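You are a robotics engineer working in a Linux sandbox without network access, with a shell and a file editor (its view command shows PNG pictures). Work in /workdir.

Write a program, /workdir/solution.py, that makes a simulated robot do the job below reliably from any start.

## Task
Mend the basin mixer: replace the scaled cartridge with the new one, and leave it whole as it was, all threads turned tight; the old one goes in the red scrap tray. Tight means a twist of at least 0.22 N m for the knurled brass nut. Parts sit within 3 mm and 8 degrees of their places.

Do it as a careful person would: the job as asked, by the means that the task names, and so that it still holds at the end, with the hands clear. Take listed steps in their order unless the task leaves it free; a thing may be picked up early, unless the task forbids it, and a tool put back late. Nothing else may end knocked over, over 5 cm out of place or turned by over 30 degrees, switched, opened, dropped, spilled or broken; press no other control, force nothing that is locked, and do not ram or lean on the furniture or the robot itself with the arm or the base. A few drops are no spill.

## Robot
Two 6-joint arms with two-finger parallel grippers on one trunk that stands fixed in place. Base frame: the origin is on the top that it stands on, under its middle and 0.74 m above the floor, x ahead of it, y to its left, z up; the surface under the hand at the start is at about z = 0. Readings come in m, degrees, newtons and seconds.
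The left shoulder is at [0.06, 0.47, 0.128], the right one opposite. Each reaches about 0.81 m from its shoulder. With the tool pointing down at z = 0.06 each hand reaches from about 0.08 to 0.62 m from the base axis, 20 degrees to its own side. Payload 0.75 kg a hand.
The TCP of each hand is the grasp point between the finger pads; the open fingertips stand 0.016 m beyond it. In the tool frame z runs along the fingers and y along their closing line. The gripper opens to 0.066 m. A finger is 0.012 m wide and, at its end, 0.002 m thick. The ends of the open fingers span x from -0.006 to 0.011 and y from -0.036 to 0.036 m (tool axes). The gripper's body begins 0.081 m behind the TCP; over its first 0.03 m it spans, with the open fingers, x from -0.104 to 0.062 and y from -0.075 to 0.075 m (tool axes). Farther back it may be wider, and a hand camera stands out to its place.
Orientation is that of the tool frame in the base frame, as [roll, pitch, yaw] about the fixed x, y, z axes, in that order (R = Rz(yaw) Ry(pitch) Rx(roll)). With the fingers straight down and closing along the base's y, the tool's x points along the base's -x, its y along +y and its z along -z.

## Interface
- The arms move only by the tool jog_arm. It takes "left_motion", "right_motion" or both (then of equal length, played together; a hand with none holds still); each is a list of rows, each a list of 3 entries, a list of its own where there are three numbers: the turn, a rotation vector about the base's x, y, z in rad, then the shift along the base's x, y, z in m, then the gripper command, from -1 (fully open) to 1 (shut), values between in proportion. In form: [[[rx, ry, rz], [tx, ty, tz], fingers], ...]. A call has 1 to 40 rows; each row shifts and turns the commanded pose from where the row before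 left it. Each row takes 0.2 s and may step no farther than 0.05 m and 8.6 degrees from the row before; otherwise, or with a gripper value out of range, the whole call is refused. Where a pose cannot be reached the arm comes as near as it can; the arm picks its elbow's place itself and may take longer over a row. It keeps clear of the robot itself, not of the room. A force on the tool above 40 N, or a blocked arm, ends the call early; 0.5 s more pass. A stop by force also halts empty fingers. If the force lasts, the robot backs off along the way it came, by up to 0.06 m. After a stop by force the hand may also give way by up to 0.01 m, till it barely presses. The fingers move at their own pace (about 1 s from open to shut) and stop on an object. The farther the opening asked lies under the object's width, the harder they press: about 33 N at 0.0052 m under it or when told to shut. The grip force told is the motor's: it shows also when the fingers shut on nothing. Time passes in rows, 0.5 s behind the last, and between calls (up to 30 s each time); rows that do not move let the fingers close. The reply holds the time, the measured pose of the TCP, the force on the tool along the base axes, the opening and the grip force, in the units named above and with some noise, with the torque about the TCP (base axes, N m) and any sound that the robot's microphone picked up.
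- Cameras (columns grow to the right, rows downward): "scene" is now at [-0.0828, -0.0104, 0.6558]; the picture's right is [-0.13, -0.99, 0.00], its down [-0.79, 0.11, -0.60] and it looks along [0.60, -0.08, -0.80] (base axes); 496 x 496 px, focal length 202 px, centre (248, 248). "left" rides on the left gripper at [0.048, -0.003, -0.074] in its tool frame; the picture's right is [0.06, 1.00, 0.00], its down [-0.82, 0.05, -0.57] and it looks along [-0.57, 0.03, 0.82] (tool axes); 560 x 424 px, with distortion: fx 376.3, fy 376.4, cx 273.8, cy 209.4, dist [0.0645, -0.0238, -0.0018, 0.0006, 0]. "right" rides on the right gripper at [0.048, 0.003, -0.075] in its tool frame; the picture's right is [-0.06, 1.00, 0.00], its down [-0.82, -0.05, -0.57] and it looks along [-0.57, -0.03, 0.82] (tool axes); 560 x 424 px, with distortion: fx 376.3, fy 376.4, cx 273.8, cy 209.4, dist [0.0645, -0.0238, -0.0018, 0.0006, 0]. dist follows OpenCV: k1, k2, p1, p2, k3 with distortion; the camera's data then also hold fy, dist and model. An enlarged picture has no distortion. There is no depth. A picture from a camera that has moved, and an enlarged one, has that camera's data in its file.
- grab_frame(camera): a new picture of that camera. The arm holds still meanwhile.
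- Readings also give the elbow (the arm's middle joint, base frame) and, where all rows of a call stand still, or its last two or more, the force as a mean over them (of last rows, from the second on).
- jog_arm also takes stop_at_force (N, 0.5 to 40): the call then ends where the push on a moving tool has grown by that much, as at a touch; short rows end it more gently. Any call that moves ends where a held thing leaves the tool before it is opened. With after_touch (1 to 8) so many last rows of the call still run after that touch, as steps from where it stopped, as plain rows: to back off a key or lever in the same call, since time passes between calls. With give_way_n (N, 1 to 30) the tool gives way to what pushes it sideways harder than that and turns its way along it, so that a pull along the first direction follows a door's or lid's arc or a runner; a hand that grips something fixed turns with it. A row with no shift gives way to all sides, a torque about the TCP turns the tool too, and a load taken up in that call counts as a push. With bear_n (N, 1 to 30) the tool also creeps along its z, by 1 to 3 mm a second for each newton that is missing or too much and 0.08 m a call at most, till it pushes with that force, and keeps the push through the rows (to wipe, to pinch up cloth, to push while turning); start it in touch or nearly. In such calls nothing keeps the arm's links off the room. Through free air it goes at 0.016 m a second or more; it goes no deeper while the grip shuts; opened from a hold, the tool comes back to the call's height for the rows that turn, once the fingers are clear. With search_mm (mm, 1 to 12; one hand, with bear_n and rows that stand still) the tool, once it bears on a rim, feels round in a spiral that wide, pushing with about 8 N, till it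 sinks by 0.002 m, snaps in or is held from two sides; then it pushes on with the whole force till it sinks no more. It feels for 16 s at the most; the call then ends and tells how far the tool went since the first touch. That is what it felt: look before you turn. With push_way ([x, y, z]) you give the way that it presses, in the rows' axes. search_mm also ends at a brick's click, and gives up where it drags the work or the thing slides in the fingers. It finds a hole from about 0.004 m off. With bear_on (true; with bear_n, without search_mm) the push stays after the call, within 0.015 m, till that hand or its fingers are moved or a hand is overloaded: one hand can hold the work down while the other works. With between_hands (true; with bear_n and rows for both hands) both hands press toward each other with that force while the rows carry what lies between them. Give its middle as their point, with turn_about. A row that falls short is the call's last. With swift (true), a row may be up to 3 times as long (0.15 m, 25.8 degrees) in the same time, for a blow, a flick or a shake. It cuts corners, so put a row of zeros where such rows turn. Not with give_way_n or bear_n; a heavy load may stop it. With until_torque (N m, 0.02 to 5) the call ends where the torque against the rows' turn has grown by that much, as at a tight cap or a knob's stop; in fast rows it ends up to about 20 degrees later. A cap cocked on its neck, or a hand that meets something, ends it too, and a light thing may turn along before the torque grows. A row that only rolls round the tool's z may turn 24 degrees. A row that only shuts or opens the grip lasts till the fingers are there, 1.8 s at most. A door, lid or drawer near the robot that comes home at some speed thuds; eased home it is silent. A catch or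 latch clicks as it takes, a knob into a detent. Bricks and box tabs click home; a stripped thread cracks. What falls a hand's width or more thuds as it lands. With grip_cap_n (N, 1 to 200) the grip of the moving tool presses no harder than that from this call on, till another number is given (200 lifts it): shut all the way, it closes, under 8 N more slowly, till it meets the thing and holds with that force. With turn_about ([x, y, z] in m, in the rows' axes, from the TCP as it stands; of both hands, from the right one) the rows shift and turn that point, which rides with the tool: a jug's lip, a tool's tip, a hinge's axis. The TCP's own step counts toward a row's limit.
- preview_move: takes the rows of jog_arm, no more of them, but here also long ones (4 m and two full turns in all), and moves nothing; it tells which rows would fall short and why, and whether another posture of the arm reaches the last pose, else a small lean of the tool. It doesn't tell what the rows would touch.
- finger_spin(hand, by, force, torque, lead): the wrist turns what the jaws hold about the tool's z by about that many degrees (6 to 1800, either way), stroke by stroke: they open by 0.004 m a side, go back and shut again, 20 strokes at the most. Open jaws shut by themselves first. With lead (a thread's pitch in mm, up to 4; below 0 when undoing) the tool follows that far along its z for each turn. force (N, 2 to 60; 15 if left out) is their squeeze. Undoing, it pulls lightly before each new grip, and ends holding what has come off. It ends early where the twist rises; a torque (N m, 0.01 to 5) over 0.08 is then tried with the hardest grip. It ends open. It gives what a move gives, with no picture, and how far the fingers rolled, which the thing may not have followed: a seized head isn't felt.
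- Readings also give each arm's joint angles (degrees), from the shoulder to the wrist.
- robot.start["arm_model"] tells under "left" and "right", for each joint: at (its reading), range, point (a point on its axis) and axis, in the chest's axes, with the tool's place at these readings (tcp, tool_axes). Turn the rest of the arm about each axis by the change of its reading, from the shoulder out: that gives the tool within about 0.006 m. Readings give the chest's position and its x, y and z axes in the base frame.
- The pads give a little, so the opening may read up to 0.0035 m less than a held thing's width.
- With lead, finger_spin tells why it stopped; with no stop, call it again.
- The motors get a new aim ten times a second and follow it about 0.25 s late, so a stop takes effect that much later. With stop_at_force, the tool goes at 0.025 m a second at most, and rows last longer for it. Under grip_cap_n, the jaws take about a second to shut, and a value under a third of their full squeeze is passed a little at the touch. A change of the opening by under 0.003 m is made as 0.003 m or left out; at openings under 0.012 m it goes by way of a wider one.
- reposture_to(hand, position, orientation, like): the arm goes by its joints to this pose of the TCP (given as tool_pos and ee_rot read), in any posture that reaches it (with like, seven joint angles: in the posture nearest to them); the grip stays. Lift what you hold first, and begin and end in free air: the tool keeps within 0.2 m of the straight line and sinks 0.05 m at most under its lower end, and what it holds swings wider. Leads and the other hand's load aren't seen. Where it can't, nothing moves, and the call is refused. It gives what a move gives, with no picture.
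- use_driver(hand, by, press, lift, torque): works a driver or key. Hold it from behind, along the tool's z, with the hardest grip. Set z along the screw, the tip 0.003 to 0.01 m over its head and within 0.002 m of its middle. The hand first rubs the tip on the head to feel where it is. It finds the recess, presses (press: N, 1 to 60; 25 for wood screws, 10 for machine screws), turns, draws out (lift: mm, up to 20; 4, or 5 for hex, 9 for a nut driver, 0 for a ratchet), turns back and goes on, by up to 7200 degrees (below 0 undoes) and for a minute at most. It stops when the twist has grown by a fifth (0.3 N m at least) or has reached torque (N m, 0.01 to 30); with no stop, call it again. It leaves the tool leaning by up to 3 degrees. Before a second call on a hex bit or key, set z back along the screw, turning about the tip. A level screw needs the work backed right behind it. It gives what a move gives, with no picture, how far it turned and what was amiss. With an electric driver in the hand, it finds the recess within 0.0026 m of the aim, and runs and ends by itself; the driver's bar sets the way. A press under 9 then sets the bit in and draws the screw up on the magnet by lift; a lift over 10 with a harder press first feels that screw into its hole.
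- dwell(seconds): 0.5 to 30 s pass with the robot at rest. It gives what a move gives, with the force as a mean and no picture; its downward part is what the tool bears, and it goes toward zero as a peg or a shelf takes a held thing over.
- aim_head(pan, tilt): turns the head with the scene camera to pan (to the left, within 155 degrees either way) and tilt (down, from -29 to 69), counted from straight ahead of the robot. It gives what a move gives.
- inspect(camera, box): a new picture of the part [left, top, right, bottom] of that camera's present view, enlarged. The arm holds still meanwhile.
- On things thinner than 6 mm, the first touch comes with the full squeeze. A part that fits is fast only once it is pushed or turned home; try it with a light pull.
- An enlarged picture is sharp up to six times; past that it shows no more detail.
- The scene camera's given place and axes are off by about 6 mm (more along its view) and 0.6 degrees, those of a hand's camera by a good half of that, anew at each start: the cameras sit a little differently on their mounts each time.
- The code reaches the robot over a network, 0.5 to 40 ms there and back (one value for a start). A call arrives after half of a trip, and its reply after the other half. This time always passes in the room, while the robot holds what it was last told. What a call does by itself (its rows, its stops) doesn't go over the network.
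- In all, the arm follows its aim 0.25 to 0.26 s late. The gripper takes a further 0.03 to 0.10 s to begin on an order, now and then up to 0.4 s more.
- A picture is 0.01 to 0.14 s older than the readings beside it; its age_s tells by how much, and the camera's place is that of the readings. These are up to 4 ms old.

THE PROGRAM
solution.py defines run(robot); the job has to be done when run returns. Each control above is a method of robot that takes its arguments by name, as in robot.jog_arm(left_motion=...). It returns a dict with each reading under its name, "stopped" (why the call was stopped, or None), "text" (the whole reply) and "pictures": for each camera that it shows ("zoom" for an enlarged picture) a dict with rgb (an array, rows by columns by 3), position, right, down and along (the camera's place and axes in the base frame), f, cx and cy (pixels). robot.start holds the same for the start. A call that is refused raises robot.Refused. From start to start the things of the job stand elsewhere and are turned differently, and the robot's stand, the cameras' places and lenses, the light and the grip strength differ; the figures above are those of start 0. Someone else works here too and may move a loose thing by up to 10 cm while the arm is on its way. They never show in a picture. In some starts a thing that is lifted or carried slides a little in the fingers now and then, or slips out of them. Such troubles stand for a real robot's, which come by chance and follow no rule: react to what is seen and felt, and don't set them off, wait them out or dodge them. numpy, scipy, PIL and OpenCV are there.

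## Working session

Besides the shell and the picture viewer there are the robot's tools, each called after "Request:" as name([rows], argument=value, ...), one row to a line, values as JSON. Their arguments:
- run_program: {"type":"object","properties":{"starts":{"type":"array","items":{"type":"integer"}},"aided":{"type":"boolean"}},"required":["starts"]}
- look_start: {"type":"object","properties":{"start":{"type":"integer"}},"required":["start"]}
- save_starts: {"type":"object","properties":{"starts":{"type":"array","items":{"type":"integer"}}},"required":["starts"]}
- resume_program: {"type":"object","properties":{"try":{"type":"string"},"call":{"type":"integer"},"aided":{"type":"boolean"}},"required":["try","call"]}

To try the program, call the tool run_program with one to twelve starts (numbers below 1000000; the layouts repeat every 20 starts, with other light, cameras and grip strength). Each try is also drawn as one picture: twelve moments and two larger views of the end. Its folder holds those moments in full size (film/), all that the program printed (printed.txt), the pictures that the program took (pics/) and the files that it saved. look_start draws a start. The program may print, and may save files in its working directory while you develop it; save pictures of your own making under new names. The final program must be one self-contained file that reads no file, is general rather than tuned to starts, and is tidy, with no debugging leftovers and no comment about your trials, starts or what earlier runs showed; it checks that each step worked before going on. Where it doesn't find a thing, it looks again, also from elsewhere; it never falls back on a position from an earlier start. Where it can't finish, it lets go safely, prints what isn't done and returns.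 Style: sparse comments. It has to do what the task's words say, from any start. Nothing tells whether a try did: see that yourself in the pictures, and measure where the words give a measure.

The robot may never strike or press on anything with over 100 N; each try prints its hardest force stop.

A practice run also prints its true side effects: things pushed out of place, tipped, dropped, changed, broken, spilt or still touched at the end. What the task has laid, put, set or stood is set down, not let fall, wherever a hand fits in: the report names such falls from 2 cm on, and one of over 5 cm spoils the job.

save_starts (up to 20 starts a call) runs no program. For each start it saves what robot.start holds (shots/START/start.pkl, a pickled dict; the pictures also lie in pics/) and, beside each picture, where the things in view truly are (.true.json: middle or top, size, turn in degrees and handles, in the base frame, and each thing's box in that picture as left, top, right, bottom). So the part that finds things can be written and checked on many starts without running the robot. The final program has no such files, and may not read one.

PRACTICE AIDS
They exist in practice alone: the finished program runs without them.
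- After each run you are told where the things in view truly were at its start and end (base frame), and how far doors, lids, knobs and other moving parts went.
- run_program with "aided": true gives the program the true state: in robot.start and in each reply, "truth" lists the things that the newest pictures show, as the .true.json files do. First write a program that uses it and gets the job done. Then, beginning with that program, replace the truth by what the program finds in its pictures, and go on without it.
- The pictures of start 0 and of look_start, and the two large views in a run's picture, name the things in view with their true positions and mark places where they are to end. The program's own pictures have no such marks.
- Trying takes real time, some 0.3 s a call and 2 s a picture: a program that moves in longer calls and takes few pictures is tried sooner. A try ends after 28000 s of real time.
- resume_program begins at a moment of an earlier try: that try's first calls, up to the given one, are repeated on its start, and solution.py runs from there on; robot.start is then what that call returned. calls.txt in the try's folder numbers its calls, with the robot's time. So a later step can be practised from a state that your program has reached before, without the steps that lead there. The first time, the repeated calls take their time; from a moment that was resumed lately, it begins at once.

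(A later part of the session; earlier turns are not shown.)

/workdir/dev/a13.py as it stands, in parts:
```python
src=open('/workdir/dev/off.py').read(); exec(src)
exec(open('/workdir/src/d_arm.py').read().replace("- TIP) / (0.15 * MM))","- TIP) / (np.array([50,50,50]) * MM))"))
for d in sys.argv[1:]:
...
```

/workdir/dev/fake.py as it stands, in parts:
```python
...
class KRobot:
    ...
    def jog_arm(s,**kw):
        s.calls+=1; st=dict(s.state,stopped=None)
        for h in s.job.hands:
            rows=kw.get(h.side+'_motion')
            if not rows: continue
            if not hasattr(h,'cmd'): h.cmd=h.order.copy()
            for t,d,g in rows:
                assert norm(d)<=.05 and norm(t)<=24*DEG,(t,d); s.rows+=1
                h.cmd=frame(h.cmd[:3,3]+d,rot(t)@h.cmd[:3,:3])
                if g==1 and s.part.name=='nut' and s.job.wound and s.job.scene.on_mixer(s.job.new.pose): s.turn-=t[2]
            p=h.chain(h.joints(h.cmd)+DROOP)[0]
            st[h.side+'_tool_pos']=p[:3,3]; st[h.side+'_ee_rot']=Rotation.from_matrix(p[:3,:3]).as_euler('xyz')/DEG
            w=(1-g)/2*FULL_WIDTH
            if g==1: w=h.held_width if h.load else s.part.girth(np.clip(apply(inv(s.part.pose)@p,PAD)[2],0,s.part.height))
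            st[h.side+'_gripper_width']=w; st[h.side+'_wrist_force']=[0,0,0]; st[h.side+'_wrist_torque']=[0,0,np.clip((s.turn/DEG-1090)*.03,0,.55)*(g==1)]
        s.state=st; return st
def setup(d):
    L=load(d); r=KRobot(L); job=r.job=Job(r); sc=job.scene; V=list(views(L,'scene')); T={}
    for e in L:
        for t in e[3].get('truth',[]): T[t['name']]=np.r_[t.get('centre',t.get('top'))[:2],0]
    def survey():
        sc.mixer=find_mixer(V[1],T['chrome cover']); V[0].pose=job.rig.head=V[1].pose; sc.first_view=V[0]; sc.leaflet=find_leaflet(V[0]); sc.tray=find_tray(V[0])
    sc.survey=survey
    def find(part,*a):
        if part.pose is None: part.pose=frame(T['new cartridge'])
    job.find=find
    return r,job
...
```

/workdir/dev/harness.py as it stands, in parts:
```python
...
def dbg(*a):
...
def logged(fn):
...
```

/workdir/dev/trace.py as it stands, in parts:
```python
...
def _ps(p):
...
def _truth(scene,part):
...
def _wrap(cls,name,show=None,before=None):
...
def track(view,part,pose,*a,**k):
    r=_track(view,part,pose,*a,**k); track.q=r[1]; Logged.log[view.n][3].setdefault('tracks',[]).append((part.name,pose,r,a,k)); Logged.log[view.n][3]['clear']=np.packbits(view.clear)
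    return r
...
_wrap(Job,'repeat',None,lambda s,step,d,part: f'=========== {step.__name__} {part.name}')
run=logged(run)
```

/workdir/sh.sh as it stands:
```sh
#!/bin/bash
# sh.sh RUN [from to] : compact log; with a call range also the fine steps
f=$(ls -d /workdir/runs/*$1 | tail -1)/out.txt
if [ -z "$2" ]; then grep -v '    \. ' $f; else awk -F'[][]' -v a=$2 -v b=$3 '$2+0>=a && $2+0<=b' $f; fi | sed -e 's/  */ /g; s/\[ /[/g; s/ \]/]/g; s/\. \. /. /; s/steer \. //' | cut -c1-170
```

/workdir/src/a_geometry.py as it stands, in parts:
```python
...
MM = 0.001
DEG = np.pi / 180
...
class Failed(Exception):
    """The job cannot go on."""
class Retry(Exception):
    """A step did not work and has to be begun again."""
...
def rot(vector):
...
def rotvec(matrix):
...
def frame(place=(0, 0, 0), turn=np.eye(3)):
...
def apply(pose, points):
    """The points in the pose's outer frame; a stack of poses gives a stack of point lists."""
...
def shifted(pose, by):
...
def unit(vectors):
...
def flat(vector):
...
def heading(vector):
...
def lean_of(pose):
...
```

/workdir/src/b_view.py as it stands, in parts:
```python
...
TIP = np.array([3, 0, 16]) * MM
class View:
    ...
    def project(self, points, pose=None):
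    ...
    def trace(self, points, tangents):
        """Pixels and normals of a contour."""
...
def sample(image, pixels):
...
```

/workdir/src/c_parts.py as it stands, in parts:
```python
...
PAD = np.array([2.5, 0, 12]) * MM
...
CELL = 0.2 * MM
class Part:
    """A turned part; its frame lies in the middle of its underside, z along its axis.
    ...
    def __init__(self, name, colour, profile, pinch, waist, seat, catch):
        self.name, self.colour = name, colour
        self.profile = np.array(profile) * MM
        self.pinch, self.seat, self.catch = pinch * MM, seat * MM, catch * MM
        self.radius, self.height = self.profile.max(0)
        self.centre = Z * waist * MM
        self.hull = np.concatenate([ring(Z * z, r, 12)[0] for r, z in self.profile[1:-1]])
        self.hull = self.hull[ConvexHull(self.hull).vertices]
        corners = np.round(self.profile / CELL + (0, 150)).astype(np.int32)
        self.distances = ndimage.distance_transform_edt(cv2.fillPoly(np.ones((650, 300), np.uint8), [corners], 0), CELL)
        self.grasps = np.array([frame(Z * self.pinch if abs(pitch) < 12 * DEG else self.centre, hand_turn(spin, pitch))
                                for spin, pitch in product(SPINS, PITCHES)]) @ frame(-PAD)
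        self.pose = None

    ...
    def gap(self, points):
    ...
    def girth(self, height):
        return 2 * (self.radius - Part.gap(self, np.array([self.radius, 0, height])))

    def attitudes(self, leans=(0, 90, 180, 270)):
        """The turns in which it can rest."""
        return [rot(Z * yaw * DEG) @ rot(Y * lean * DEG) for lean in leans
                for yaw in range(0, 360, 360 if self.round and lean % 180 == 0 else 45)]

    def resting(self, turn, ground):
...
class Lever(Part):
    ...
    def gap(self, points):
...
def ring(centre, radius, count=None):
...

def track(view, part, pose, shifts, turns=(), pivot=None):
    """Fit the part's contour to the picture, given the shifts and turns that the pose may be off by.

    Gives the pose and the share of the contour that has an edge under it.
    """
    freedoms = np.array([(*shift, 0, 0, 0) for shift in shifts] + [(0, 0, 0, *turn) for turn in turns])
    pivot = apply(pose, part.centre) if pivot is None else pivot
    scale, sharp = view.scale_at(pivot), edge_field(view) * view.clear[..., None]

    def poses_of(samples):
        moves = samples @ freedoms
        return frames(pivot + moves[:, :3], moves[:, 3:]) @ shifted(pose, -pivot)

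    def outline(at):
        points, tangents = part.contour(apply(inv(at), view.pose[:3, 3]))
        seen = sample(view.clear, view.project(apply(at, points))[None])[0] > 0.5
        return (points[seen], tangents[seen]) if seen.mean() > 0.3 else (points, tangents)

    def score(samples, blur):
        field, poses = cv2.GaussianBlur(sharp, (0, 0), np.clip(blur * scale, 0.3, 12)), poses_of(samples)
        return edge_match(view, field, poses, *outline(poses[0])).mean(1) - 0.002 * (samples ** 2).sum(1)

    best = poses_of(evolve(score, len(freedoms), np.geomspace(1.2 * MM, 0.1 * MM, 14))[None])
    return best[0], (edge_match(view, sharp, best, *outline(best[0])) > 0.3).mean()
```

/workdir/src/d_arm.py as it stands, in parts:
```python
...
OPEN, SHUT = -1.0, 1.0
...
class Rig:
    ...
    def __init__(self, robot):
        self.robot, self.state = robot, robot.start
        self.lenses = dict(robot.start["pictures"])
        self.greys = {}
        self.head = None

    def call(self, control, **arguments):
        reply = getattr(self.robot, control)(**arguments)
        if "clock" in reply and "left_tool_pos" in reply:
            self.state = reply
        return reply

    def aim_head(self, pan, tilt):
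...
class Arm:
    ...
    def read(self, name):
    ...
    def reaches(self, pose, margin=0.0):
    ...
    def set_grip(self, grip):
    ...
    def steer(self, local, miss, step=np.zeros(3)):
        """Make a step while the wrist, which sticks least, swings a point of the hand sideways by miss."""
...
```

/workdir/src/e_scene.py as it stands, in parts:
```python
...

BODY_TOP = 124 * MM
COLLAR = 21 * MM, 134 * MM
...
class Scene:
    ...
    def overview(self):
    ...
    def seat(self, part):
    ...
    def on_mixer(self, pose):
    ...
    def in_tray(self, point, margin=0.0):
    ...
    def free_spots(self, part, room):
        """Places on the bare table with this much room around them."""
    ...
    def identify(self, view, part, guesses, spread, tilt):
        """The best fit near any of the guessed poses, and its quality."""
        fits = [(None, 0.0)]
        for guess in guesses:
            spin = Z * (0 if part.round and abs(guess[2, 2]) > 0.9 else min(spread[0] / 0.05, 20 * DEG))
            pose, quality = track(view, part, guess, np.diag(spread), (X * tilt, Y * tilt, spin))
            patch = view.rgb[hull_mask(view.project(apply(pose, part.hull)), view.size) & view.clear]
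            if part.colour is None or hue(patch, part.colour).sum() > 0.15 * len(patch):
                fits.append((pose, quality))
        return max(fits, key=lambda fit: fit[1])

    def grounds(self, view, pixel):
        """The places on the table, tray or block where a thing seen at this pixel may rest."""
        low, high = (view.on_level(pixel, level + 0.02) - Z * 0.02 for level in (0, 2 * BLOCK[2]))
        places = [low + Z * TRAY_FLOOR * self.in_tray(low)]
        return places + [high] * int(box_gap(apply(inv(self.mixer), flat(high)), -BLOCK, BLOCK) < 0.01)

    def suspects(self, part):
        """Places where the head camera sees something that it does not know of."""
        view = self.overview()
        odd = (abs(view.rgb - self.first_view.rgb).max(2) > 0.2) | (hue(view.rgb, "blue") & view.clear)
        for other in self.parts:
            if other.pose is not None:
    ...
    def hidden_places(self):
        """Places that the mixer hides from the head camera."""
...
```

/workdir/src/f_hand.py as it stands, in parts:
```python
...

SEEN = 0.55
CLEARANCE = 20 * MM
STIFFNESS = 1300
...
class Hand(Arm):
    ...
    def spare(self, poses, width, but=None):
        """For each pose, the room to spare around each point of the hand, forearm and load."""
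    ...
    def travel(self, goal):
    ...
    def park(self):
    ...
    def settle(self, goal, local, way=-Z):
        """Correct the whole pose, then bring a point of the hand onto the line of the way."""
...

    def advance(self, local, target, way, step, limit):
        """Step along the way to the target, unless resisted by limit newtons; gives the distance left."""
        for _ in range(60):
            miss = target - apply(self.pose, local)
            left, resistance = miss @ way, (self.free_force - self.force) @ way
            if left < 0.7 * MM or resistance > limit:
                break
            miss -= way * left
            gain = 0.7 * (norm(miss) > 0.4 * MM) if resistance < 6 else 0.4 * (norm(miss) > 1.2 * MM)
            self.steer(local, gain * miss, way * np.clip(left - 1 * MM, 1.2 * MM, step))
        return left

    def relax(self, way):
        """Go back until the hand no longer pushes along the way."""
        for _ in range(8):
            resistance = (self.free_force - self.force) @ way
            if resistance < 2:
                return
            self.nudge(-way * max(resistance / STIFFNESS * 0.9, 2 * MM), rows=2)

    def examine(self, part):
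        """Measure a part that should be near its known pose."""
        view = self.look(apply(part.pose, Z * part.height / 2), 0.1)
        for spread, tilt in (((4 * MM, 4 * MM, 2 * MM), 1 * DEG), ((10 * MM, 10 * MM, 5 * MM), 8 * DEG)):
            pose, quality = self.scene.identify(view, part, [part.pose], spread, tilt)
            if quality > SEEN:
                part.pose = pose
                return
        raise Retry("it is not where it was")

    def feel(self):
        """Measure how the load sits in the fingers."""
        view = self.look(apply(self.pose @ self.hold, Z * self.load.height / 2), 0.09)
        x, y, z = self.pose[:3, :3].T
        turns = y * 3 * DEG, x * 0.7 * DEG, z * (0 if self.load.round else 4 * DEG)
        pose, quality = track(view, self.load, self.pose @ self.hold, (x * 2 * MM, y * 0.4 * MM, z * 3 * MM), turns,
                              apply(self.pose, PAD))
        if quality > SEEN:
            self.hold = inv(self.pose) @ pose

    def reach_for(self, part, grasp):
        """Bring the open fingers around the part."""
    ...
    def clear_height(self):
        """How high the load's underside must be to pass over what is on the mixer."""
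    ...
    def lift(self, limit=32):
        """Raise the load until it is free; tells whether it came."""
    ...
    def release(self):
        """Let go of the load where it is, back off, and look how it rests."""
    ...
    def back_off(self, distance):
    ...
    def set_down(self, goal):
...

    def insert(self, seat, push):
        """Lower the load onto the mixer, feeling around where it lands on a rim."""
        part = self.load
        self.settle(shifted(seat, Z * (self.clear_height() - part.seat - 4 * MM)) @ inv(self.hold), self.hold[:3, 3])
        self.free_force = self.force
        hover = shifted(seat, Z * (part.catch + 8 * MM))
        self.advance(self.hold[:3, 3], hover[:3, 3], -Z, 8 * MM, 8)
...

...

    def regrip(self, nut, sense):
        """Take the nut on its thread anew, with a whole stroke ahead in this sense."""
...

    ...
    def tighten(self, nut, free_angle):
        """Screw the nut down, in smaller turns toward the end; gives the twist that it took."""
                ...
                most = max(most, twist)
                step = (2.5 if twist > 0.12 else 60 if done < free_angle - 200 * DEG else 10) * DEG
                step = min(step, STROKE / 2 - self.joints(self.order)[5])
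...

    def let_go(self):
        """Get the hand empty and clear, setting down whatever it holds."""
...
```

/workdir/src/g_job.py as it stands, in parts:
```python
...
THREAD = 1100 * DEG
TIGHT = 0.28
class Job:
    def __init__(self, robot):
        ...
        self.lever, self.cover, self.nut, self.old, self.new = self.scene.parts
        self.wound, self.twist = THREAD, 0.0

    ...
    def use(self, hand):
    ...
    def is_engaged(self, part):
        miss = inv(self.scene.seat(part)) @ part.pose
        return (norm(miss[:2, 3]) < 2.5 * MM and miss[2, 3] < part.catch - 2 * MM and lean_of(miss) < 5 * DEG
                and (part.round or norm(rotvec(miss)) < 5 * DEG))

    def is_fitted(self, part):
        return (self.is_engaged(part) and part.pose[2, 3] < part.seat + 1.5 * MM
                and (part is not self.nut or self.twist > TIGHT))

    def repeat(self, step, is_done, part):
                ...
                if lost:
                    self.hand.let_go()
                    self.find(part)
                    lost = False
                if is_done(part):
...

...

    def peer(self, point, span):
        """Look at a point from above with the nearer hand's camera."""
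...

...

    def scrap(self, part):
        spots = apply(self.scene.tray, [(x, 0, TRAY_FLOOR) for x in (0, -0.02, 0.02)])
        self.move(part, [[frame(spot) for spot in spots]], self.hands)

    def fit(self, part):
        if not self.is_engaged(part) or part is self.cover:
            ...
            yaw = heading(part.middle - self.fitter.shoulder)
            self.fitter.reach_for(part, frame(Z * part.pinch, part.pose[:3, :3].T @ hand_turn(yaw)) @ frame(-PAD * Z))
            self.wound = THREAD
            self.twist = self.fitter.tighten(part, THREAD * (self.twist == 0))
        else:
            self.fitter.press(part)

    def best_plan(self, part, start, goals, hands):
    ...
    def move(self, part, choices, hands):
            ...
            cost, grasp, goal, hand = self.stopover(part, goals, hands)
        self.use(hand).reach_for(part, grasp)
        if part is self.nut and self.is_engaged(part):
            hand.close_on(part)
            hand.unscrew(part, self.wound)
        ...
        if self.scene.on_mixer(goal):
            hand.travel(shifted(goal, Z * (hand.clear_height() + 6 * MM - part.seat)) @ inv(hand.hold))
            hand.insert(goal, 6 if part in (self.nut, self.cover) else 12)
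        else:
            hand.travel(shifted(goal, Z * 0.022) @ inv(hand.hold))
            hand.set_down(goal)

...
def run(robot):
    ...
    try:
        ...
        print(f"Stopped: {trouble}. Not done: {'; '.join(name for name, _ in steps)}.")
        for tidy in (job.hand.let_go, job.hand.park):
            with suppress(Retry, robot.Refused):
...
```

```bash
cd /workdir && ./sh.sh 019_start120 346 402 | grep roll | cut -c1-70; ./sh.sh 019_start120 490 536 | cut -c1-100; ./sh.sh 019_start122 190 220
```

```text
[346] roll . -152.0 q6=-150.0 F=[-0.5 -1. 0.7] Tz=-0.03 w=58.9 pad=[30
[348] roll . 60.0 q6=-91.1 F=[1.4 -1.2 4.4] Tz=0.05 w=46.2 pad=[303.5 
[349] roll . 60.0 q6=-30.8 F=[2.4 -1.7 7.4] Tz=0.03 w=46.2 pad=[303.2 
[350] roll . 60.0 q6=29.5 F=[1.8 -1.8 0.5] Tz=0.03 w=46.2 pad=[304.7 9
[351] roll . 60.0 q6=89.2 F=[0.6 0.5 1.4] Tz=0.02 w=46.2 pad=[306.7 97
[352] roll . 60.0 q6=149.3 F=[1.3 0.7 1.8] Tz=0.05 w=46.2 pad=[307. 95
[354] roll . -299.6 q6=-149.2 F=[-0.6 0.2 0.] Tz=0.0 w=58.1 pad=[305. 
[358] roll . 60.0 q6=-90.7 F=[1.9 -1.7 4.4] Tz=0.06 w=46.7 pad=[303.4 
[359] roll . 60.0 q6=-30.0 F=[0.6 -0.3 0.8] Tz=0.03 w=46.7 pad=[303.1 
[360] roll . 60.0 q6=29.9 F=[-0.7 1.2 -0.1] Tz=0.01 w=46.7 pad=[304.9 
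[361] roll . 60.0 q6=90.1 F=[-0.6 1.1 1.3] Tz=0.0 w=46.7 pad=[306.9 97
[362] roll . 60.0 q6=149.8 F=[-0.1 0.9 2.4] Tz=0.05 w=46.7 pad=[307.1 
[364] roll . -300.3 q6=-149.6 F=[-0.9 1.7 -0.6] Tz=0.01 w=58.6 pad=[30
[368] roll . 60.0 q6=-90.8 F=[2.6 -2.9 -0.2] Tz=0.05 w=47.0 pad=[303.2
[369] roll . 60.0 q6=-30.4 F=[2. -4.4 1.5] Tz=0.04 w=47.0 pad=[303. 97
[370] roll . 60.0 q6=29.6 F=[2.7 -2.8 0.7] Tz=0.08 w=47.0 pad=[304.9 9
[371] roll . 60.0 q6=89.5 F=[0.6 -2.7 0.4] Tz=0.04 w=47.0 pad=[307.1 9
[372] roll . 60.0 q6=149.3 F=[-1. -1.2 0.1] Tz=0.05 w=47.0 pad=[307.5 
[374] roll . -299.8 q6=-149.5 F=[-0.8 1.4 -0.6] Tz=0.01 w=58.9 pad=[30
[380] roll . 10.0 q6=-140.7 F=[-3.2 2.8 -0.1] Tz=0.07 w=46.2 pad=[305.
[381] roll . 10.0 q6=-130.2 F=[-0.5 -0.5 -1.2] Tz=0.05 w=46.2 pad=[304
[382] roll . 10.0 q6=-120.3 F=[-0.3 -0.2 -0.4] Tz=0.04 w=46.2 pad=[304
[383] roll . 10.0 q6=-110.5 F=[-1.9 1.8 -0.9] Tz=0.03 w=46.2 pad=[303.
[384] roll . 10.0 q6=-100.5 F=[-0.1 -0.1 0.5] Tz=0.05 w=46.2 pad=[303.
[385] roll . 10.0 q6=-90.5 F=[-0.8 0.2 -0.7] Tz=0.06 w=46.2 pad=[303.1
[386] roll . 10.0 q6=-80.4 F=[-0.7 0.1 1.9] Tz=0.06 w=46.2 pad=[302.7 
[387] roll . 10.0 q6=-70.5 F=[1.2 -2.7 0.6] Tz=0.05 w=46.2 pad=[302.6 
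[388] roll . 10.0 q6=-60.2 F=[2.9 -4.9 1.] Tz=0.07 w=46.2 pad=[302.5 9
[389] roll . 10.0 q6=-50.4 F=[1.2 -2.2 0.7] Tz=0.05 w=46.2 pad=[302.5 
[390] roll . 10.0 q6=-40.2 F=[1.5 -2.8 -0.1] Tz=0.07 w=46.2 pad=[302.5
[391] roll . 10.0 q6=-30.3 F=[-0.5 0.4 0.2] Tz=0.04 w=46.2 pad=[302.7 
[392] roll . 10.0 q6=-20.3 F=[0. -0.7 -0.7] Tz=0.08 w=46.2 pad=[302.9 
[393] roll . 10.0 q6=-10.4 F=[1.6 -2.2 0.5] Tz=0.04 w=46.2 pad=[303.2 
[394] roll . 10.0 q6=-0.6 F=[0.8 -3.3 -0.7] Tz=0.04 w=46.2 pad=[303.5 
[395] roll . 10.0 q6=9.5 F=[1.3 -2. -0.5] Tz=0.05 w=46.2 pad=[303.9 98
[396] roll . 10.0 q6=19.8 F=[2. -2.4 -0.2] Tz=0.04 w=46.2 pad=[304.4 9
[397] roll . 10.0 q6=29.7 F=[-1.1 1. -1.8] Tz=0.03 w=46.2 pad=[304.8 9
[398] roll . 10.0 q6=39.4 F=[-0.4 0.1 -1.2] Tz=0.05 w=46.2 pad=[305.2 
[399] roll . 10.0 q6=46.8 F=[0.9 -3.3 -0.5] Tz=0.52 w=46.2 pad=[305.6 
[400] roll . -2.9 q6=47.0 F=[0.4 -0.5 -0.7] Tz=0.06 w=46.2 pad=[305.6 
[491] miss=[0.9 -2.3 0.] step=0.0 at=[305.5 97.7 176.8] F=[-1.7 2.1 -0.9] w=37.0 
[492] miss=[-0.2 -1. 0.] step=0.0 at=[305. 97.3 177.2] F=[-1.9 3.5 -1.9] w=37.0 
[492] settle F=[-1.9 3.5 -1.9] Tz=0.0 w=37.0 pad=[305.1 98.1 185.7] tilt=2.5 load=[305. 97.3 177.2] 
[493] miss=[0.2 -0.4 0.] step=3.0 at=[305.9 95.4 176.9] F=[-1.2 1.4 -1.9] w=37.0 
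[494] miss=[-0.5 0.9 0.] step=3.0 at=[306.6 94.1 175.3] F=[1.2 -0.6 1.6] w=37.0 
[495] miss=[-1. 1.9 0.] step=3.0 at=[305.8 95.6 171.8] F=[1. -1.1 1.5] w=37.0 
[496] miss=[-0.4 0.8 0.] step=3.0 at=[304.9 96.5 167.7] F=[1.7 -2.2 0.7] w=37.0 
[497] miss=[0.2 0.2 0.] step=3.0 at=[305. 96.9 163.3] F=[1.4 -1.6 0.3] w=37.0 
[498] miss=[0. -0. 0.] step=3.0 at=[305.1 96.9 161.] F=[1.2 -0.4 1.1] w=37.0 
[499] miss=[0. -0. 0.] step=3.0 at=[304.9 96.9 158.1] F=[0.7 -0.7 2.] w=37.0 
[500] miss=[0. -0. 0.] step=3.0 at=[304.9 96.4 155.6] F=[1.3 -1.5 1.8] w=37.0 
[501] miss=[0.2 0.2 0.] step=3.0 at=[305. 96.2 153.7] F=[2.8 -1.5 8.3] w=37.0 
[501] advance left=3.7 limit=6 F=[2.8 -1.5 8.3] Tz=0.01 w=37.0 pad=[305. 97. 162.2] tilt=2.7 load=[3
[502] miss=[0. 0. 0.] step=1.2 at=[305.1 95.9 153.7] F=[0.8 -2.4 9.2] w=37.0 
[503] miss=[0. 0. 0.] step=1.2 at=[305.1 95.9 153.7] F=[1.3 -1.1 9.7] w=37.0 
[504] miss=[0. 0. 0.] step=1.2 at=[305.2 95.9 153.6] F=[1.2 -2.2 12.3] w=37.0 
[504] advance left=0.6 limit=12 F=[1.2 -2.2 12.3] Tz=0.01 w=37.0 pad=[305.2 96.9 162.1] tilt=3.2 loa
[505] relax F=[0.8 -2.5 -4.7] Tz=0.0 w=37.0 pad=[304.9 97.7 162.8] tilt=2.9 
[507] back_off F=[-3.3 5.2 -2.3] Tz=0.01 w=52.9 pad=[305.5 101.4 200.] tilt=1.8 
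[509] examine q=0.96 [305.3 96.5 155.2] lean 4.2 yaw 2.3 TRUE c=[303.1 131.7 166.] foot=0.148 tilt=5
[509] > press lever
[511] miss=[-1.1 -3.6 0.] step=0.0 at=[305.3 98.4 197.4] F=[-0.6 0.5 0.9] w=0.0 
[512] miss=[-1.1 -0.2 0.] step=0.0 at=[304. 97.9 197.2] F=[-3. 4.9 -2.6] w=0.0 
[513] miss=[0.9 -0.8 0.] step=4.0 at=[305. 95.1 197.3] F=[0.9 -1.9 2.7] w=0.0 
[514] miss=[0.2 1.1 0.] step=4.0 at=[304.7 95.7 191.2] F=[1.7 -2.9 2.1] w=0.0 
[515] miss=[0.4 0.7 0.] step=4.0 at=[304.7 96.3 188.5] F=[1.1 -2.4 2.3] w=0.0 
[516] miss=[0.4 0.3 0.] step=4.0 at=[305.3 97.2 182.7] F=[2.1 -2.1 1.4] w=0.0 
[517] miss=[-0.1 -0.4 0.] step=3.7 at=[306.9 96.8 180.9] F=[2.9 -5.3 8.4] w=0.0 
[518] miss=[-0.7 -0. 0.] step=1.9 at=[306.8 96.7 180.9] F=[2.2 -2.8 8.6] w=0.0 
[519] miss=[-0.6 0. 0.] step=1.9 at=[306.7 96.8 180.9] F=[2.7 -4.4 9.9] w=0.0 
[520] miss=[-0.6 -0. 0.] step=1.9 at=[306.4 96.8 180.8] F=[2.9 -3.3 11.3] w=0.0 
[521] miss=[-0. -0. 0.] step=1.8 at=[306.4 96.9 180.6] F=[4.1 -3.1 12.6] w=0.0 
[522] miss=[-0. -0. 0.] step=1.6 at=[306.5 96.7 180.6] F=[2.7 -1.9 15.] w=0.0 
[523] miss=[-0.5 0. 0.] step=1.6 at=[306.6 96.8 180.6] F=[1. -1.9 14.5] w=0.0 
[524] miss=[-0.6 -0. 0.] step=1.6 at=[306.6 97. 180.4] F=[1.2 -0.5 14.6] w=0.0 
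[525] miss=[-0.5 -0.1 0.] step=1.4 at=[306.5 97. 180.4] F=[2.2 -0.2 15.7] w=0.0 
[526] HEARD snap
[526] miss=[-0.5 -0.1 0.] step=1.4 at=[306.6 96.8 180.] F=[1.7 0.2 18.6] w=0.0 
[527] miss=[-0.5 -0. 0.] step=1.2 at=[306.5 96.9 180.] F=[2.3 -2.7 19.3] w=0.0 
[528] miss=[-0.5 -0.1 0.] step=1.2 at=[306.6 96.9 180.] F=[2.1 -0.6 19.6] w=0.0 
[529] miss=[-0.5 -0. 0.] step=1.2 at=[306.5 96.8 180.] F=[2.4 -0.6 20.5] w=0.0 
[530] miss=[-0.5 -0. 0.] step=1.2 at=[306.5 96.9 180.] F=[1.9 -1. 24.1] w=0.0 
[531] miss=[-0.5 -0.1 0.] step=1.2 at=[306.6 96.8 180.] F=[2.5 -1.4 24.6] w=0.0 
[532] miss=[-0.5 -0. 0.] step=1.2 at=[306.5 96.8 180.1] F=[4.1 -2.6 25.1] w=0.0 
[533] miss=[-0.5 -0. 0.] step=1.2 at=[306.5 96.8 180.1] F=[3.2 -1.4 26.5] w=0.0 
[533] advance left=2.1 limit=27 F=[3.2 -1.4 26.5] Tz=-0.03 w=0.0 pad=[306.5 96.7 184.1] tilt=5.6 
[535] relax F=[-2.3 4.1 -2.] Tz=-0.04 w=0.0 pad=[299.2 100. 184.1] tilt=3.5 
[536] back_off F=[-3.1 4.4 -3.1] Tz=0.0 w=0.0 pad=[297.7 99.6 207.9] tilt=3.6 
[190] back_off F=[-0.5 0.2 -3.2] Tz=0.0 w=62.9 pad=[125.4 97.4 29.2] tilt=2.9 
[192] examine q=0.99 [128.7 93.3 -0.2] lean 0.4 yaw -0.2 TRUE c=[128.8 92.6 9.] foot=0.0 tilt=0 yaw=-95.0 
[192] > repeat =========== scrap old cartridge
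[193] travel F=[-1.9 -0.4 -2.9] Tz=0.01 w=62.9 pad=[274.9 469.2 290.9] tilt=0.3 
[193] > reach_for right old cartridge at [296.8 52.3 102.] lean 0.0 yaw -0.1 pitch 10 q=[66. 52. 30. -1. 87. 6.]
[194] travel F=[-3.7 -7.6 -2.3] Tz=0.0 w=41.0 pad=[293.7 43.2 193.3] tilt=10.0 
[196] examine q=0.88 [297.7 52.7 100.3] lean 0.7 yaw -0.1 TRUE c=[296.8 52.3 137.] foot=0.102 tilt=0 yaw=-90.0 
[197] settle F=[3.9 7.6 2.8] Tz=0.05 w=41.0 pad=[294.7 47.8 168.4] tilt=9.4 
[198] miss=[0.3 0.2 0.1] step=6.0 at=[295. 49.1 163.2] F=[2.6 7.2 1.9] w=41.0 
[199] miss=[0.4 -0.1 0.] step=6.0 at=[295.5 50.1 156.5] F=[2.8 7.6 2.5] w=41.0 
[200] miss=[0.5 -0. 0.] step=6.0 at=[296.8 50.7 149.] F=[4. 8.6 1.9] w=41.0 
[201] miss=[0.1 0.4 0.1] step=4.9 at=[296.6 51.3 145.7] F=[3.1 6.5 1.] w=41.0 
[202] miss=[0.5 0.3 0.1] step=1.6 at=[296.9 52.1 144.3] F=[3.5 7.9 2.7] w=41.0 
[203] miss=[0.3 -0.1 0.] step=1.2 at=[297. 52.3 143.8] F=[3.8 8. 2.2] w=41.0 
[203] advance left=0.6 limit=9 F=[3.8 8. 2.2] Tz=0.0 w=41.0 pad=[297. 52.3 143.8] tilt=9.8 
[204] close_on F=[3.2 4.3 0.9] Tz=0.02 w=23.6 pad=[297.5 52.1 144.] tilt=9.8 load=[297.8 52.6 100.3] lean 0.7 yaw -0.1 
[205] miss=[0. 0. 0.] step=8.0 at=[296.9 51.2 100.6] F=[-2.4 -6.6 -14.9] w=23.6 
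[206] miss=[0.4 0.6 0.] step=8.0 at=[296.6 50.5 104.] F=[-3.1 -7.9 -20.3] w=23.6 
[207] miss=[0.5 0.8 0.] step=8.0 at=[296.3 49.9 112.] F=[-5.7 -10.6 -19.5] w=23.6 
[208] STOP stopped in row 2 (right hand): the held thing left the tool; the commanded pose is now the measured one
[208] ! steer Retry it slipped out of the fingers
[208] ! advance Retry it slipped out of the fingers
[208] ! lift Retry it slipped out of the fingers
[209] relax F=[-3. -6.3 -3.7] Tz=-0.05 w=7.7 pad=[298.5 54.8 173.1] tilt=10.5 
[211] back_off F=[-1.8 -1.7 -0.6] Tz=0.02 w=66.0 pad=[294.2 47.5 213.9] tilt=11.0 
[211] let_go F=[-1.8 -1.7 -0.6] Tz=0.02 w=66.0 pad=[294.2 47.5 213.9] tilt=11.0 
[212] travel F=[-0.8 0.8 -2.6] Tz=-0.01 w=66.0 pad=[277.2 -468.9 292.1] tilt=0.3 
[214] find old cartridge [367.8 59.3 69.3] lean 175.7 yaw -179.9 TRUE c=[296.8 51.3 152.] foot=0.116 tilt=2 yaw=-90.0 cpu 7.0
[214] ! stopover Failed the old cartridge is out of reach
[214] ! repeat Failed the old cartridge is out of reach
[214] relax F=[-0.8 0.8 -2.6] Tz=-0.01 w=66.0 pad=[277.2 -468.9 292.1] tilt=0.3 
[215] let_go F=[0.6 -0.5 0.2] Tz=-0.02 w=66.0 pad=[277.3 -470. 294.1] tilt=0.6 
[215] cpu 46.8 wall 275
```

```bash
cd /workdir
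python3 - <<'E'
p='src/c_parts.py'; s=open(p).read()
s=s.replace('''def track(view, part, pose, shifts, turns=(), pivot=None):''','''def track(view, part, pose, shifts, turns, gap, pivot=None):''')
s=s.replace('''    Gives the pose and the share of the contour that has an edge under it.
''','''    Whatever has a negative gap may hide it. Gives the pose and the share of the contour that has
    an edge under it.
''')
s=s.replace('''        seen = sample(view.clear, view.project(apply(at, points))[None])[0] > 0.5
''','''        places = apply(at, points)[:, None]
        sight = places + unit(view.pose[:3, 3] - places) * np.linspace(0, 0.5, 24)[:, None] ** 2
        seen = (sample(view.clear, view.project(places))[:, 0] > 0.5) & (gap(sight, part).min(1) > -2 * MM)
''')
s=s.replace('''        self.distances = ndimage.distance_transform_edt(cv2.fillPoly(np.ones((650, 300), np.uint8), [corners], 0), CELL)
''','''        section = cv2.fillPoly(np.zeros((650, 300), np.uint8), [corners], 1)
        self.distances = ndimage.distance_transform_edt(1 - section, CELL) - 3 * MM * section
''')
s=s.replace("return 2 * (self.radius - Part.gap(self, np.array([self.radius, 0, height])))","return 2 * (self.radius - max(Part.gap(self, np.array([self.radius, 0, height])), 0))")
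s=s.replace('''    def attitudes(self, leans=(0, 90, 180, 270)):
        """The turns in which it can rest."""
        return [rot(Z * yaw * DEG) @ rot(Y * lean * DEG) for lean in leans
                for yaw in range(0, 360, 360 if self.round and lean % 180 == 0 else 45)]
''','''    def attitudes(self):
        """The turns in which it can rest."""
        leans = [0, 90] + [180] * int(self.height < 2 * self.radius) + [270] * (not self.round)
        return [rot(Z * yaw * DEG) @ rot(Y * lean * DEG) for lean in leans
                for yaw in range(0, 360, 360 if self.round and lean != 90 else 45)]
''')
open(p,'w').write(s)

p='src/e_scene.py'; s=open(p).read()
s=s.replace("BODY_TOP = ","SEEN, SURE = 0.6, 0.8\nBODY_TOP = ")
s=s.replace("(X * tilt, Y * tilt, spin))","(X * tilt, Y * tilt, spin), self.gap)")
s=s.replace('''                fits.append((pose, quality))
        return max(fits, key=lambda fit: fit[1])
''','''                fits.append((pose, quality))
                if quality > 0.9:
                    break
        return max(fits, key=lambda fit: fit[1])

    def search(self, view, part, place, tilt):
        """The best fit of the part, lying anyhow about this place."""
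        if self.on_mixer(frame(place)):
            guesses = [frame(flat(place) + Z * (part.seat + rise), turn) for rise in (0.004, 0.016, 0.03)
                       for turn in part.attitudes() if turn[2, 2] > 0.9]
            return self.identify(view, part, guesses, (5 * MM, 5 * MM, 6 * MM), tilt)
        guesses = [part.resting(turn, place) for turn in part.attitudes()]
        return self.identify(view, part, guesses, (0.012, 0.012, tilt * 0.02), tilt)
''')
open(p,'w').write(s)

p='src/d_arm.py'; s=open(p).read()
s=s.replace('''        self.head = None

''','''        self.head = None
        self.snapped = False

''').replace('''            self.state = reply
''','''            self.state = reply
        self.snapped |= "snap" in str(reply.get("heard"))
''')
open(p,'w').write(s)

p='src/f_hand.py'; s=open(p).read()
s=s.replace("SEEN = 0.55\n","")
s=s.replace('''                              apply(self.pose, PAD))''','''                              self.scene.gap, apply(self.pose, PAD))''')
i=s.index('    def advance('); j=s.index('    def relax(')
s=s[:i]+'''    def advance(self, local, target, way, step, limit, until=bool):
        """Step along the way to the target, unless resisted by limit newtons; gives the distance left."""
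        for _ in range(60):
            miss = target - apply(self.pose, local)
            left, resistance = miss @ way, (self.free_force - self.force) @ way
            if left < 0.7 * MM or resistance > limit or until():
                break
            miss -= way * left
            if resistance < 6:
                gain = 0.7 * (norm(miss) > 0.4 * MM)
            else:
                gain = 0.4 * (norm(miss) > 1.2 * MM and way[2] > 0)
            length = min(left - 1 * MM, step / (1 + gain * norm(miss) / MM), (limit + 3 - resistance) / STIFFNESS)
            self.steer(local, gain * miss, way * max(length, 1.2 * MM))
        return left

'''+s[j:]
s=s.replace('''        for spread, tilt in (((4 * MM, 4 * MM, 2 * MM), 1 * DEG), ((10 * MM, 10 * MM, 5 * MM), 8 * DEG)):
            pose, quality = self.scene.identify(view, part, [part.pose], spread, tilt)
            if quality > SEEN:
                part.pose = pose
                return
        raise Retry("it is not where it was")
''','''        pose, quality = self.scene.identify(view, part, [part.pose], (4 * MM, 4 * MM, 2 * MM), 1 * DEG)
        if quality < SURE:
            wider = self.scene.identify(view, part, [part.pose], (10 * MM, 10 * MM, 5 * MM), 8 * DEG)
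            pose, quality = max((pose, quality), wider, key=lambda fit: fit[1])
        if quality < SEEN:
            raise Retry("it is not where it was")
        part.pose = pose
''')
i=s.index('    def insert('); j=s.index('    def regrip(')
s=s[:i]+'''    def insert(self, seat):
        """Lower the load onto the mixer until it engages, feeling around where it lands on a rim."""
        part = self.load
        start, hover = (shifted(seat, Z * (part.catch + extra)) for extra in (14 * MM, 6 * MM))
        height = max(self.clear_height() - 4 * MM, start[2, 3])
        for offset in [0 * X, 0 * X, *ring(0, 2 * MM, 5)[0]]:
            self.feel()
            self.settle(shifted(seat, offset + Z * (height - part.seat)) @ inv(self.hold), self.hold[:3, 3])
            self.free_force = self.force
            self.advance(self.hold[:3, 3], hover[:3, 3] + offset, -Z, 7 * MM, 8)
            if height > start[2, 3]:
                self.feel()
            self.free_force = np.minimum(self.force, self.free_force + 4)
            if self.advance(self.hold[:3, 3], seat[:3, 3] + offset - Z * 4 * MM, -Z, 3 * MM, 6) > part.catch:
                self.feel()
            if (self.pose @ self.hold - seat)[2, 3] < part.catch - 3 * MM:
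                return
            height = start[2, 3]
            self.advance(self.hold[:3, 3], start[:3, 3] + Z * 6 * MM, Z, 8 * MM, 30)
        raise Retry("it would not go on")

    def push_home(self, local, limit):
        """Push straight down until a snap is heard or the force has reached the limit."""
        self.rig.snapped = False
        self.advance(local, apply(self.pose, local) - Z * (3.5 * MM if self.load else 0.03), -Z, 3 * MM, limit,
                     lambda: self.rig.snapped)
        return self.rig.snapped

    def press(self, part):
        """Push a part home with the shut fingertips."""
        self.set_grip(SHUT)
        top = apply(part.pose, Z * part.height)
        above = frame(top + Z * 0.012, self.pose[:3, :3]) @ frame(-TIP)
        self.travel(shifted(above, Z * 0.012))
        self.settle(above, TIP)
        self.free_force = self.force
        self.advance(TIP, top, -Z, 4 * MM, 6)
        self.push_home(TIP, 29)
        self.relax(-Z)
        self.back_off(0.025)
        self.set_grip(OPEN)
        part.pose = self.scene.seat(part)
        self.examine(part)

'''+s[j:]
s=s.replace("60 if done < free_angle - 200 * DEG else 10) * DEG","60 if done < free_angle - 130 * DEG else 6) * DEG")
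open(p,'w').write(s)

p='src/g_job.py'; s=open(p).read()
s=s.replace("self.wound, self.twist = THREAD, 0.0","self.wound, self.fast = THREAD, set()")
s=s.replace("and (part is not self.nut or self.twist > TIGHT))","and (part in self.fast or part not in (self.nut, self.lever)))")
s=s.replace("and lean_of(miss) < 5 * DEG\n                and (part.round or norm(rotvec(miss)) < 5 * DEG))","and lean_of(miss) < 9 * DEG\n                and (part.round or abs(heading(miss[:, 0])) < 5.5 * DEG))")
s=s.replace("part.pose[2, 3] < part.seat + 1.5 * MM\n","part.pose[2, 3] < part.seat + 1.7 * MM and lean_of(part.pose) < 4 * DEG\n")
s=s.replace('''                    self.hand.let_go()
                    self.find(part)
''','''                    self.unload()
                    self.find(part)
''')
i=s.index('    def find('); j=s.index('    def peer(')
s=s[:i]+'''    def unload(self):
        """Empty the hand, standing its load on the nearest free spot if that can be done."""
        hand, part = self.hand, self.hand.load
        with suppress(Retry):
            if part and hand.lift():
                held = hand.pose @ hand.hold
                for spot in sorted(self.scene.free_spots(part, 0.06), key=lambda spot: norm(spot - held[:3, 3])):
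                    goal = part.resting(held[:3, :3], spot)
                    above = shifted(goal, Z * 0.022) @ inv(hand.hold)
                    if norm(flat(spot - held[:3, 3])) > 0.08 and hand.reaches(above) and hand.spare(above[None], hand.width).min() > 0.01:
                        hand.travel(above)
                        hand.set_down(goal)
                        break
        hand.let_go()

    def find(self, part):
        """Look for a part with the head camera, then from close by with a hand's."""
        scene, top = self.scene, apply(self.scene.mixer, Z * 0.14)
        last, part.pose = top if part.pose is None else part.middle, None
        self.hand.park()
        places = scene.suspects(part) + [top] * int(0 < norm(last - top) < 0.1)
        places.sort(key=lambda place: norm(place - last))
        for look, tilts, needed in ((self.rig.look, [4], SURE), (self.peer, [4, 20], SEEN)):
            fits = []
            for place in places:
                view = look(place + Z * 0.02, 0.16)
                for tilt in tilts:
                    fits.append((*scene.search(view, part, place, tilt * DEG), place))
                    if fits[-1][1] > SURE:
                        part.pose = fits[-1][0]
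                        return
            fits.sort(key=lambda fit: -fit[1])
            if fits and fits[0][1] > needed:
                part.pose = fits[0][0]
                return
            places = [fit[2] for fit in fits] + scene.hidden_places()
        raise Failed(f"the {part.name} was not found")

'''+s[j:]
s=s.replace('''            self.twist = self.fitter.tighten(part, THREAD * (self.twist == 0))
        else:
            self.fitter.press(part)
''','''            if self.fitter.tighten(part, THREAD - self.wound) > TIGHT:
                self.fast.add(part)
            self.wound = THREAD
        else:
            self.fitter.press(part)
            self.fast.add(part)
''').replace('''frame(-PAD * Z))
            self.wound = THREAD
''','''frame(-PAD * Z))
''')
s=s.replace('''            hand.travel(shifted(goal, Z * (hand.clear_height() + 6 * MM - part.seat)) @ inv(hand.hold))
            hand.insert(goal, 6 if part in (self.nut, self.cover) else 12)
        else:
''','''            hand.travel(shifted(goal, Z * (hand.clear_height() + 9 * MM - part.seat)) @ inv(hand.hold))
            hand.insert(goal)
            if part in (self.new, self.lever) and hand.push_home(PAD, 20 if part is self.lever else 10):
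                self.fast.add(part)
            hand.release()
        else:
            if self.scene.in_tray(goal[:3, 3]):
                hand.travel(shifted(goal, Z * 0.05) @ inv(hand.hold))
                self.scene.tray = find_tray(hand.look())
                if not self.scene.in_tray(goal[:3, 3], 0.03):
                    raise Retry("the tray has moved")
''')
s=s.replace('''        self.use(hand).reach_for(part, grasp)
''','''        self.use(hand).reach_for(part, grasp)
        self.fast.discard(part)
''')
s=s.replace('''    def scrap(self, part):
''','''    def scrap(self, part):
        if self.scene.tray is None:
            self.hand.park()
            self.scene.tray = find_tray(self.scene.overview())
''')
s=s.replace("for tidy in (job.hand.let_go, job.hand.park)","for tidy in (job.unload, job.hand.park)")
open(p,'w').write(s)

p='dev/trace.py'; s=open(p).read()
s=s.replace("(part.name,pose,r,a,k)","(part.name,pose,r,a[:2],a[3:])").replace("run=logged(run)","""_wrap(Scene,'search',lambda s,r,v,part,place,tilt: f'{(place*1e3).round()} q={r[1]:.2f} {_ps(r[0])} {_truth(s,part)}')
_wrap(Hand,'push_home',lambda s,r,*a: f'{r}')
_ft=find_tray
def find_tray(v):
    r=_ft(v); dbg('tray',_ps(r)); return r
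def print(*a): dbg('PRINT',*a); builtins.print(*a)
run=logged(run)""")
open(p,'w').write(s)
E
sed -i 's/^LOG=\[\]/_ft=find_tray\nfind_tray=lambda v: JOB.scene.tray if isinstance(v,_V) else _ft(v)\nLOG=[]/; s/    L=load(d); r=KRobot(L); job=r.job=Job(r);/    global JOB\n    L=load(d); r=KRobot(L); JOB=job=r.job=Job(r);/; s/ and s.job.wound and / and /' dev/fake.py; python3 dev/fake.py 0 15; ./build.sh dev/harness.py dev/trace.py
```

```text
0 [6, 9] 366 1359 4s L:lev(0.30,0.12)t5r34 L:cov(0.30,0.10)t0r18 L:nut(0.30,0.10)t0r18 L:old(0.30,0.10)t5r-69 L:new(0.22,0.20)t0r60 L:nut(0.16,0.12)t0r0 L:nut(0.30,0.10)t0r-0 L:cov(0.16,0.27)t0r11 L:lev(0.28,0.30)t5r55
15 [6, 9] 393 1514 5s L:lev(0.31,0.08)t0r46 L:cov(0.31,0.06)t5r1 L:nut(0.31,0.06)t0r16 [room -2 0.4s] L:old(0.31,0.06)t5r17 R:new(0.38,-0.25)t0r-26 L:new(0.13,-0.03)t0r8 L:nut(0.16,0.06)t0r-2 L:nut(0.31,0.06)t0r-0 L:cov(0.28,0.24)t5r15 L:lev(0.19,0.18)t0r37
1638 solution.py
```

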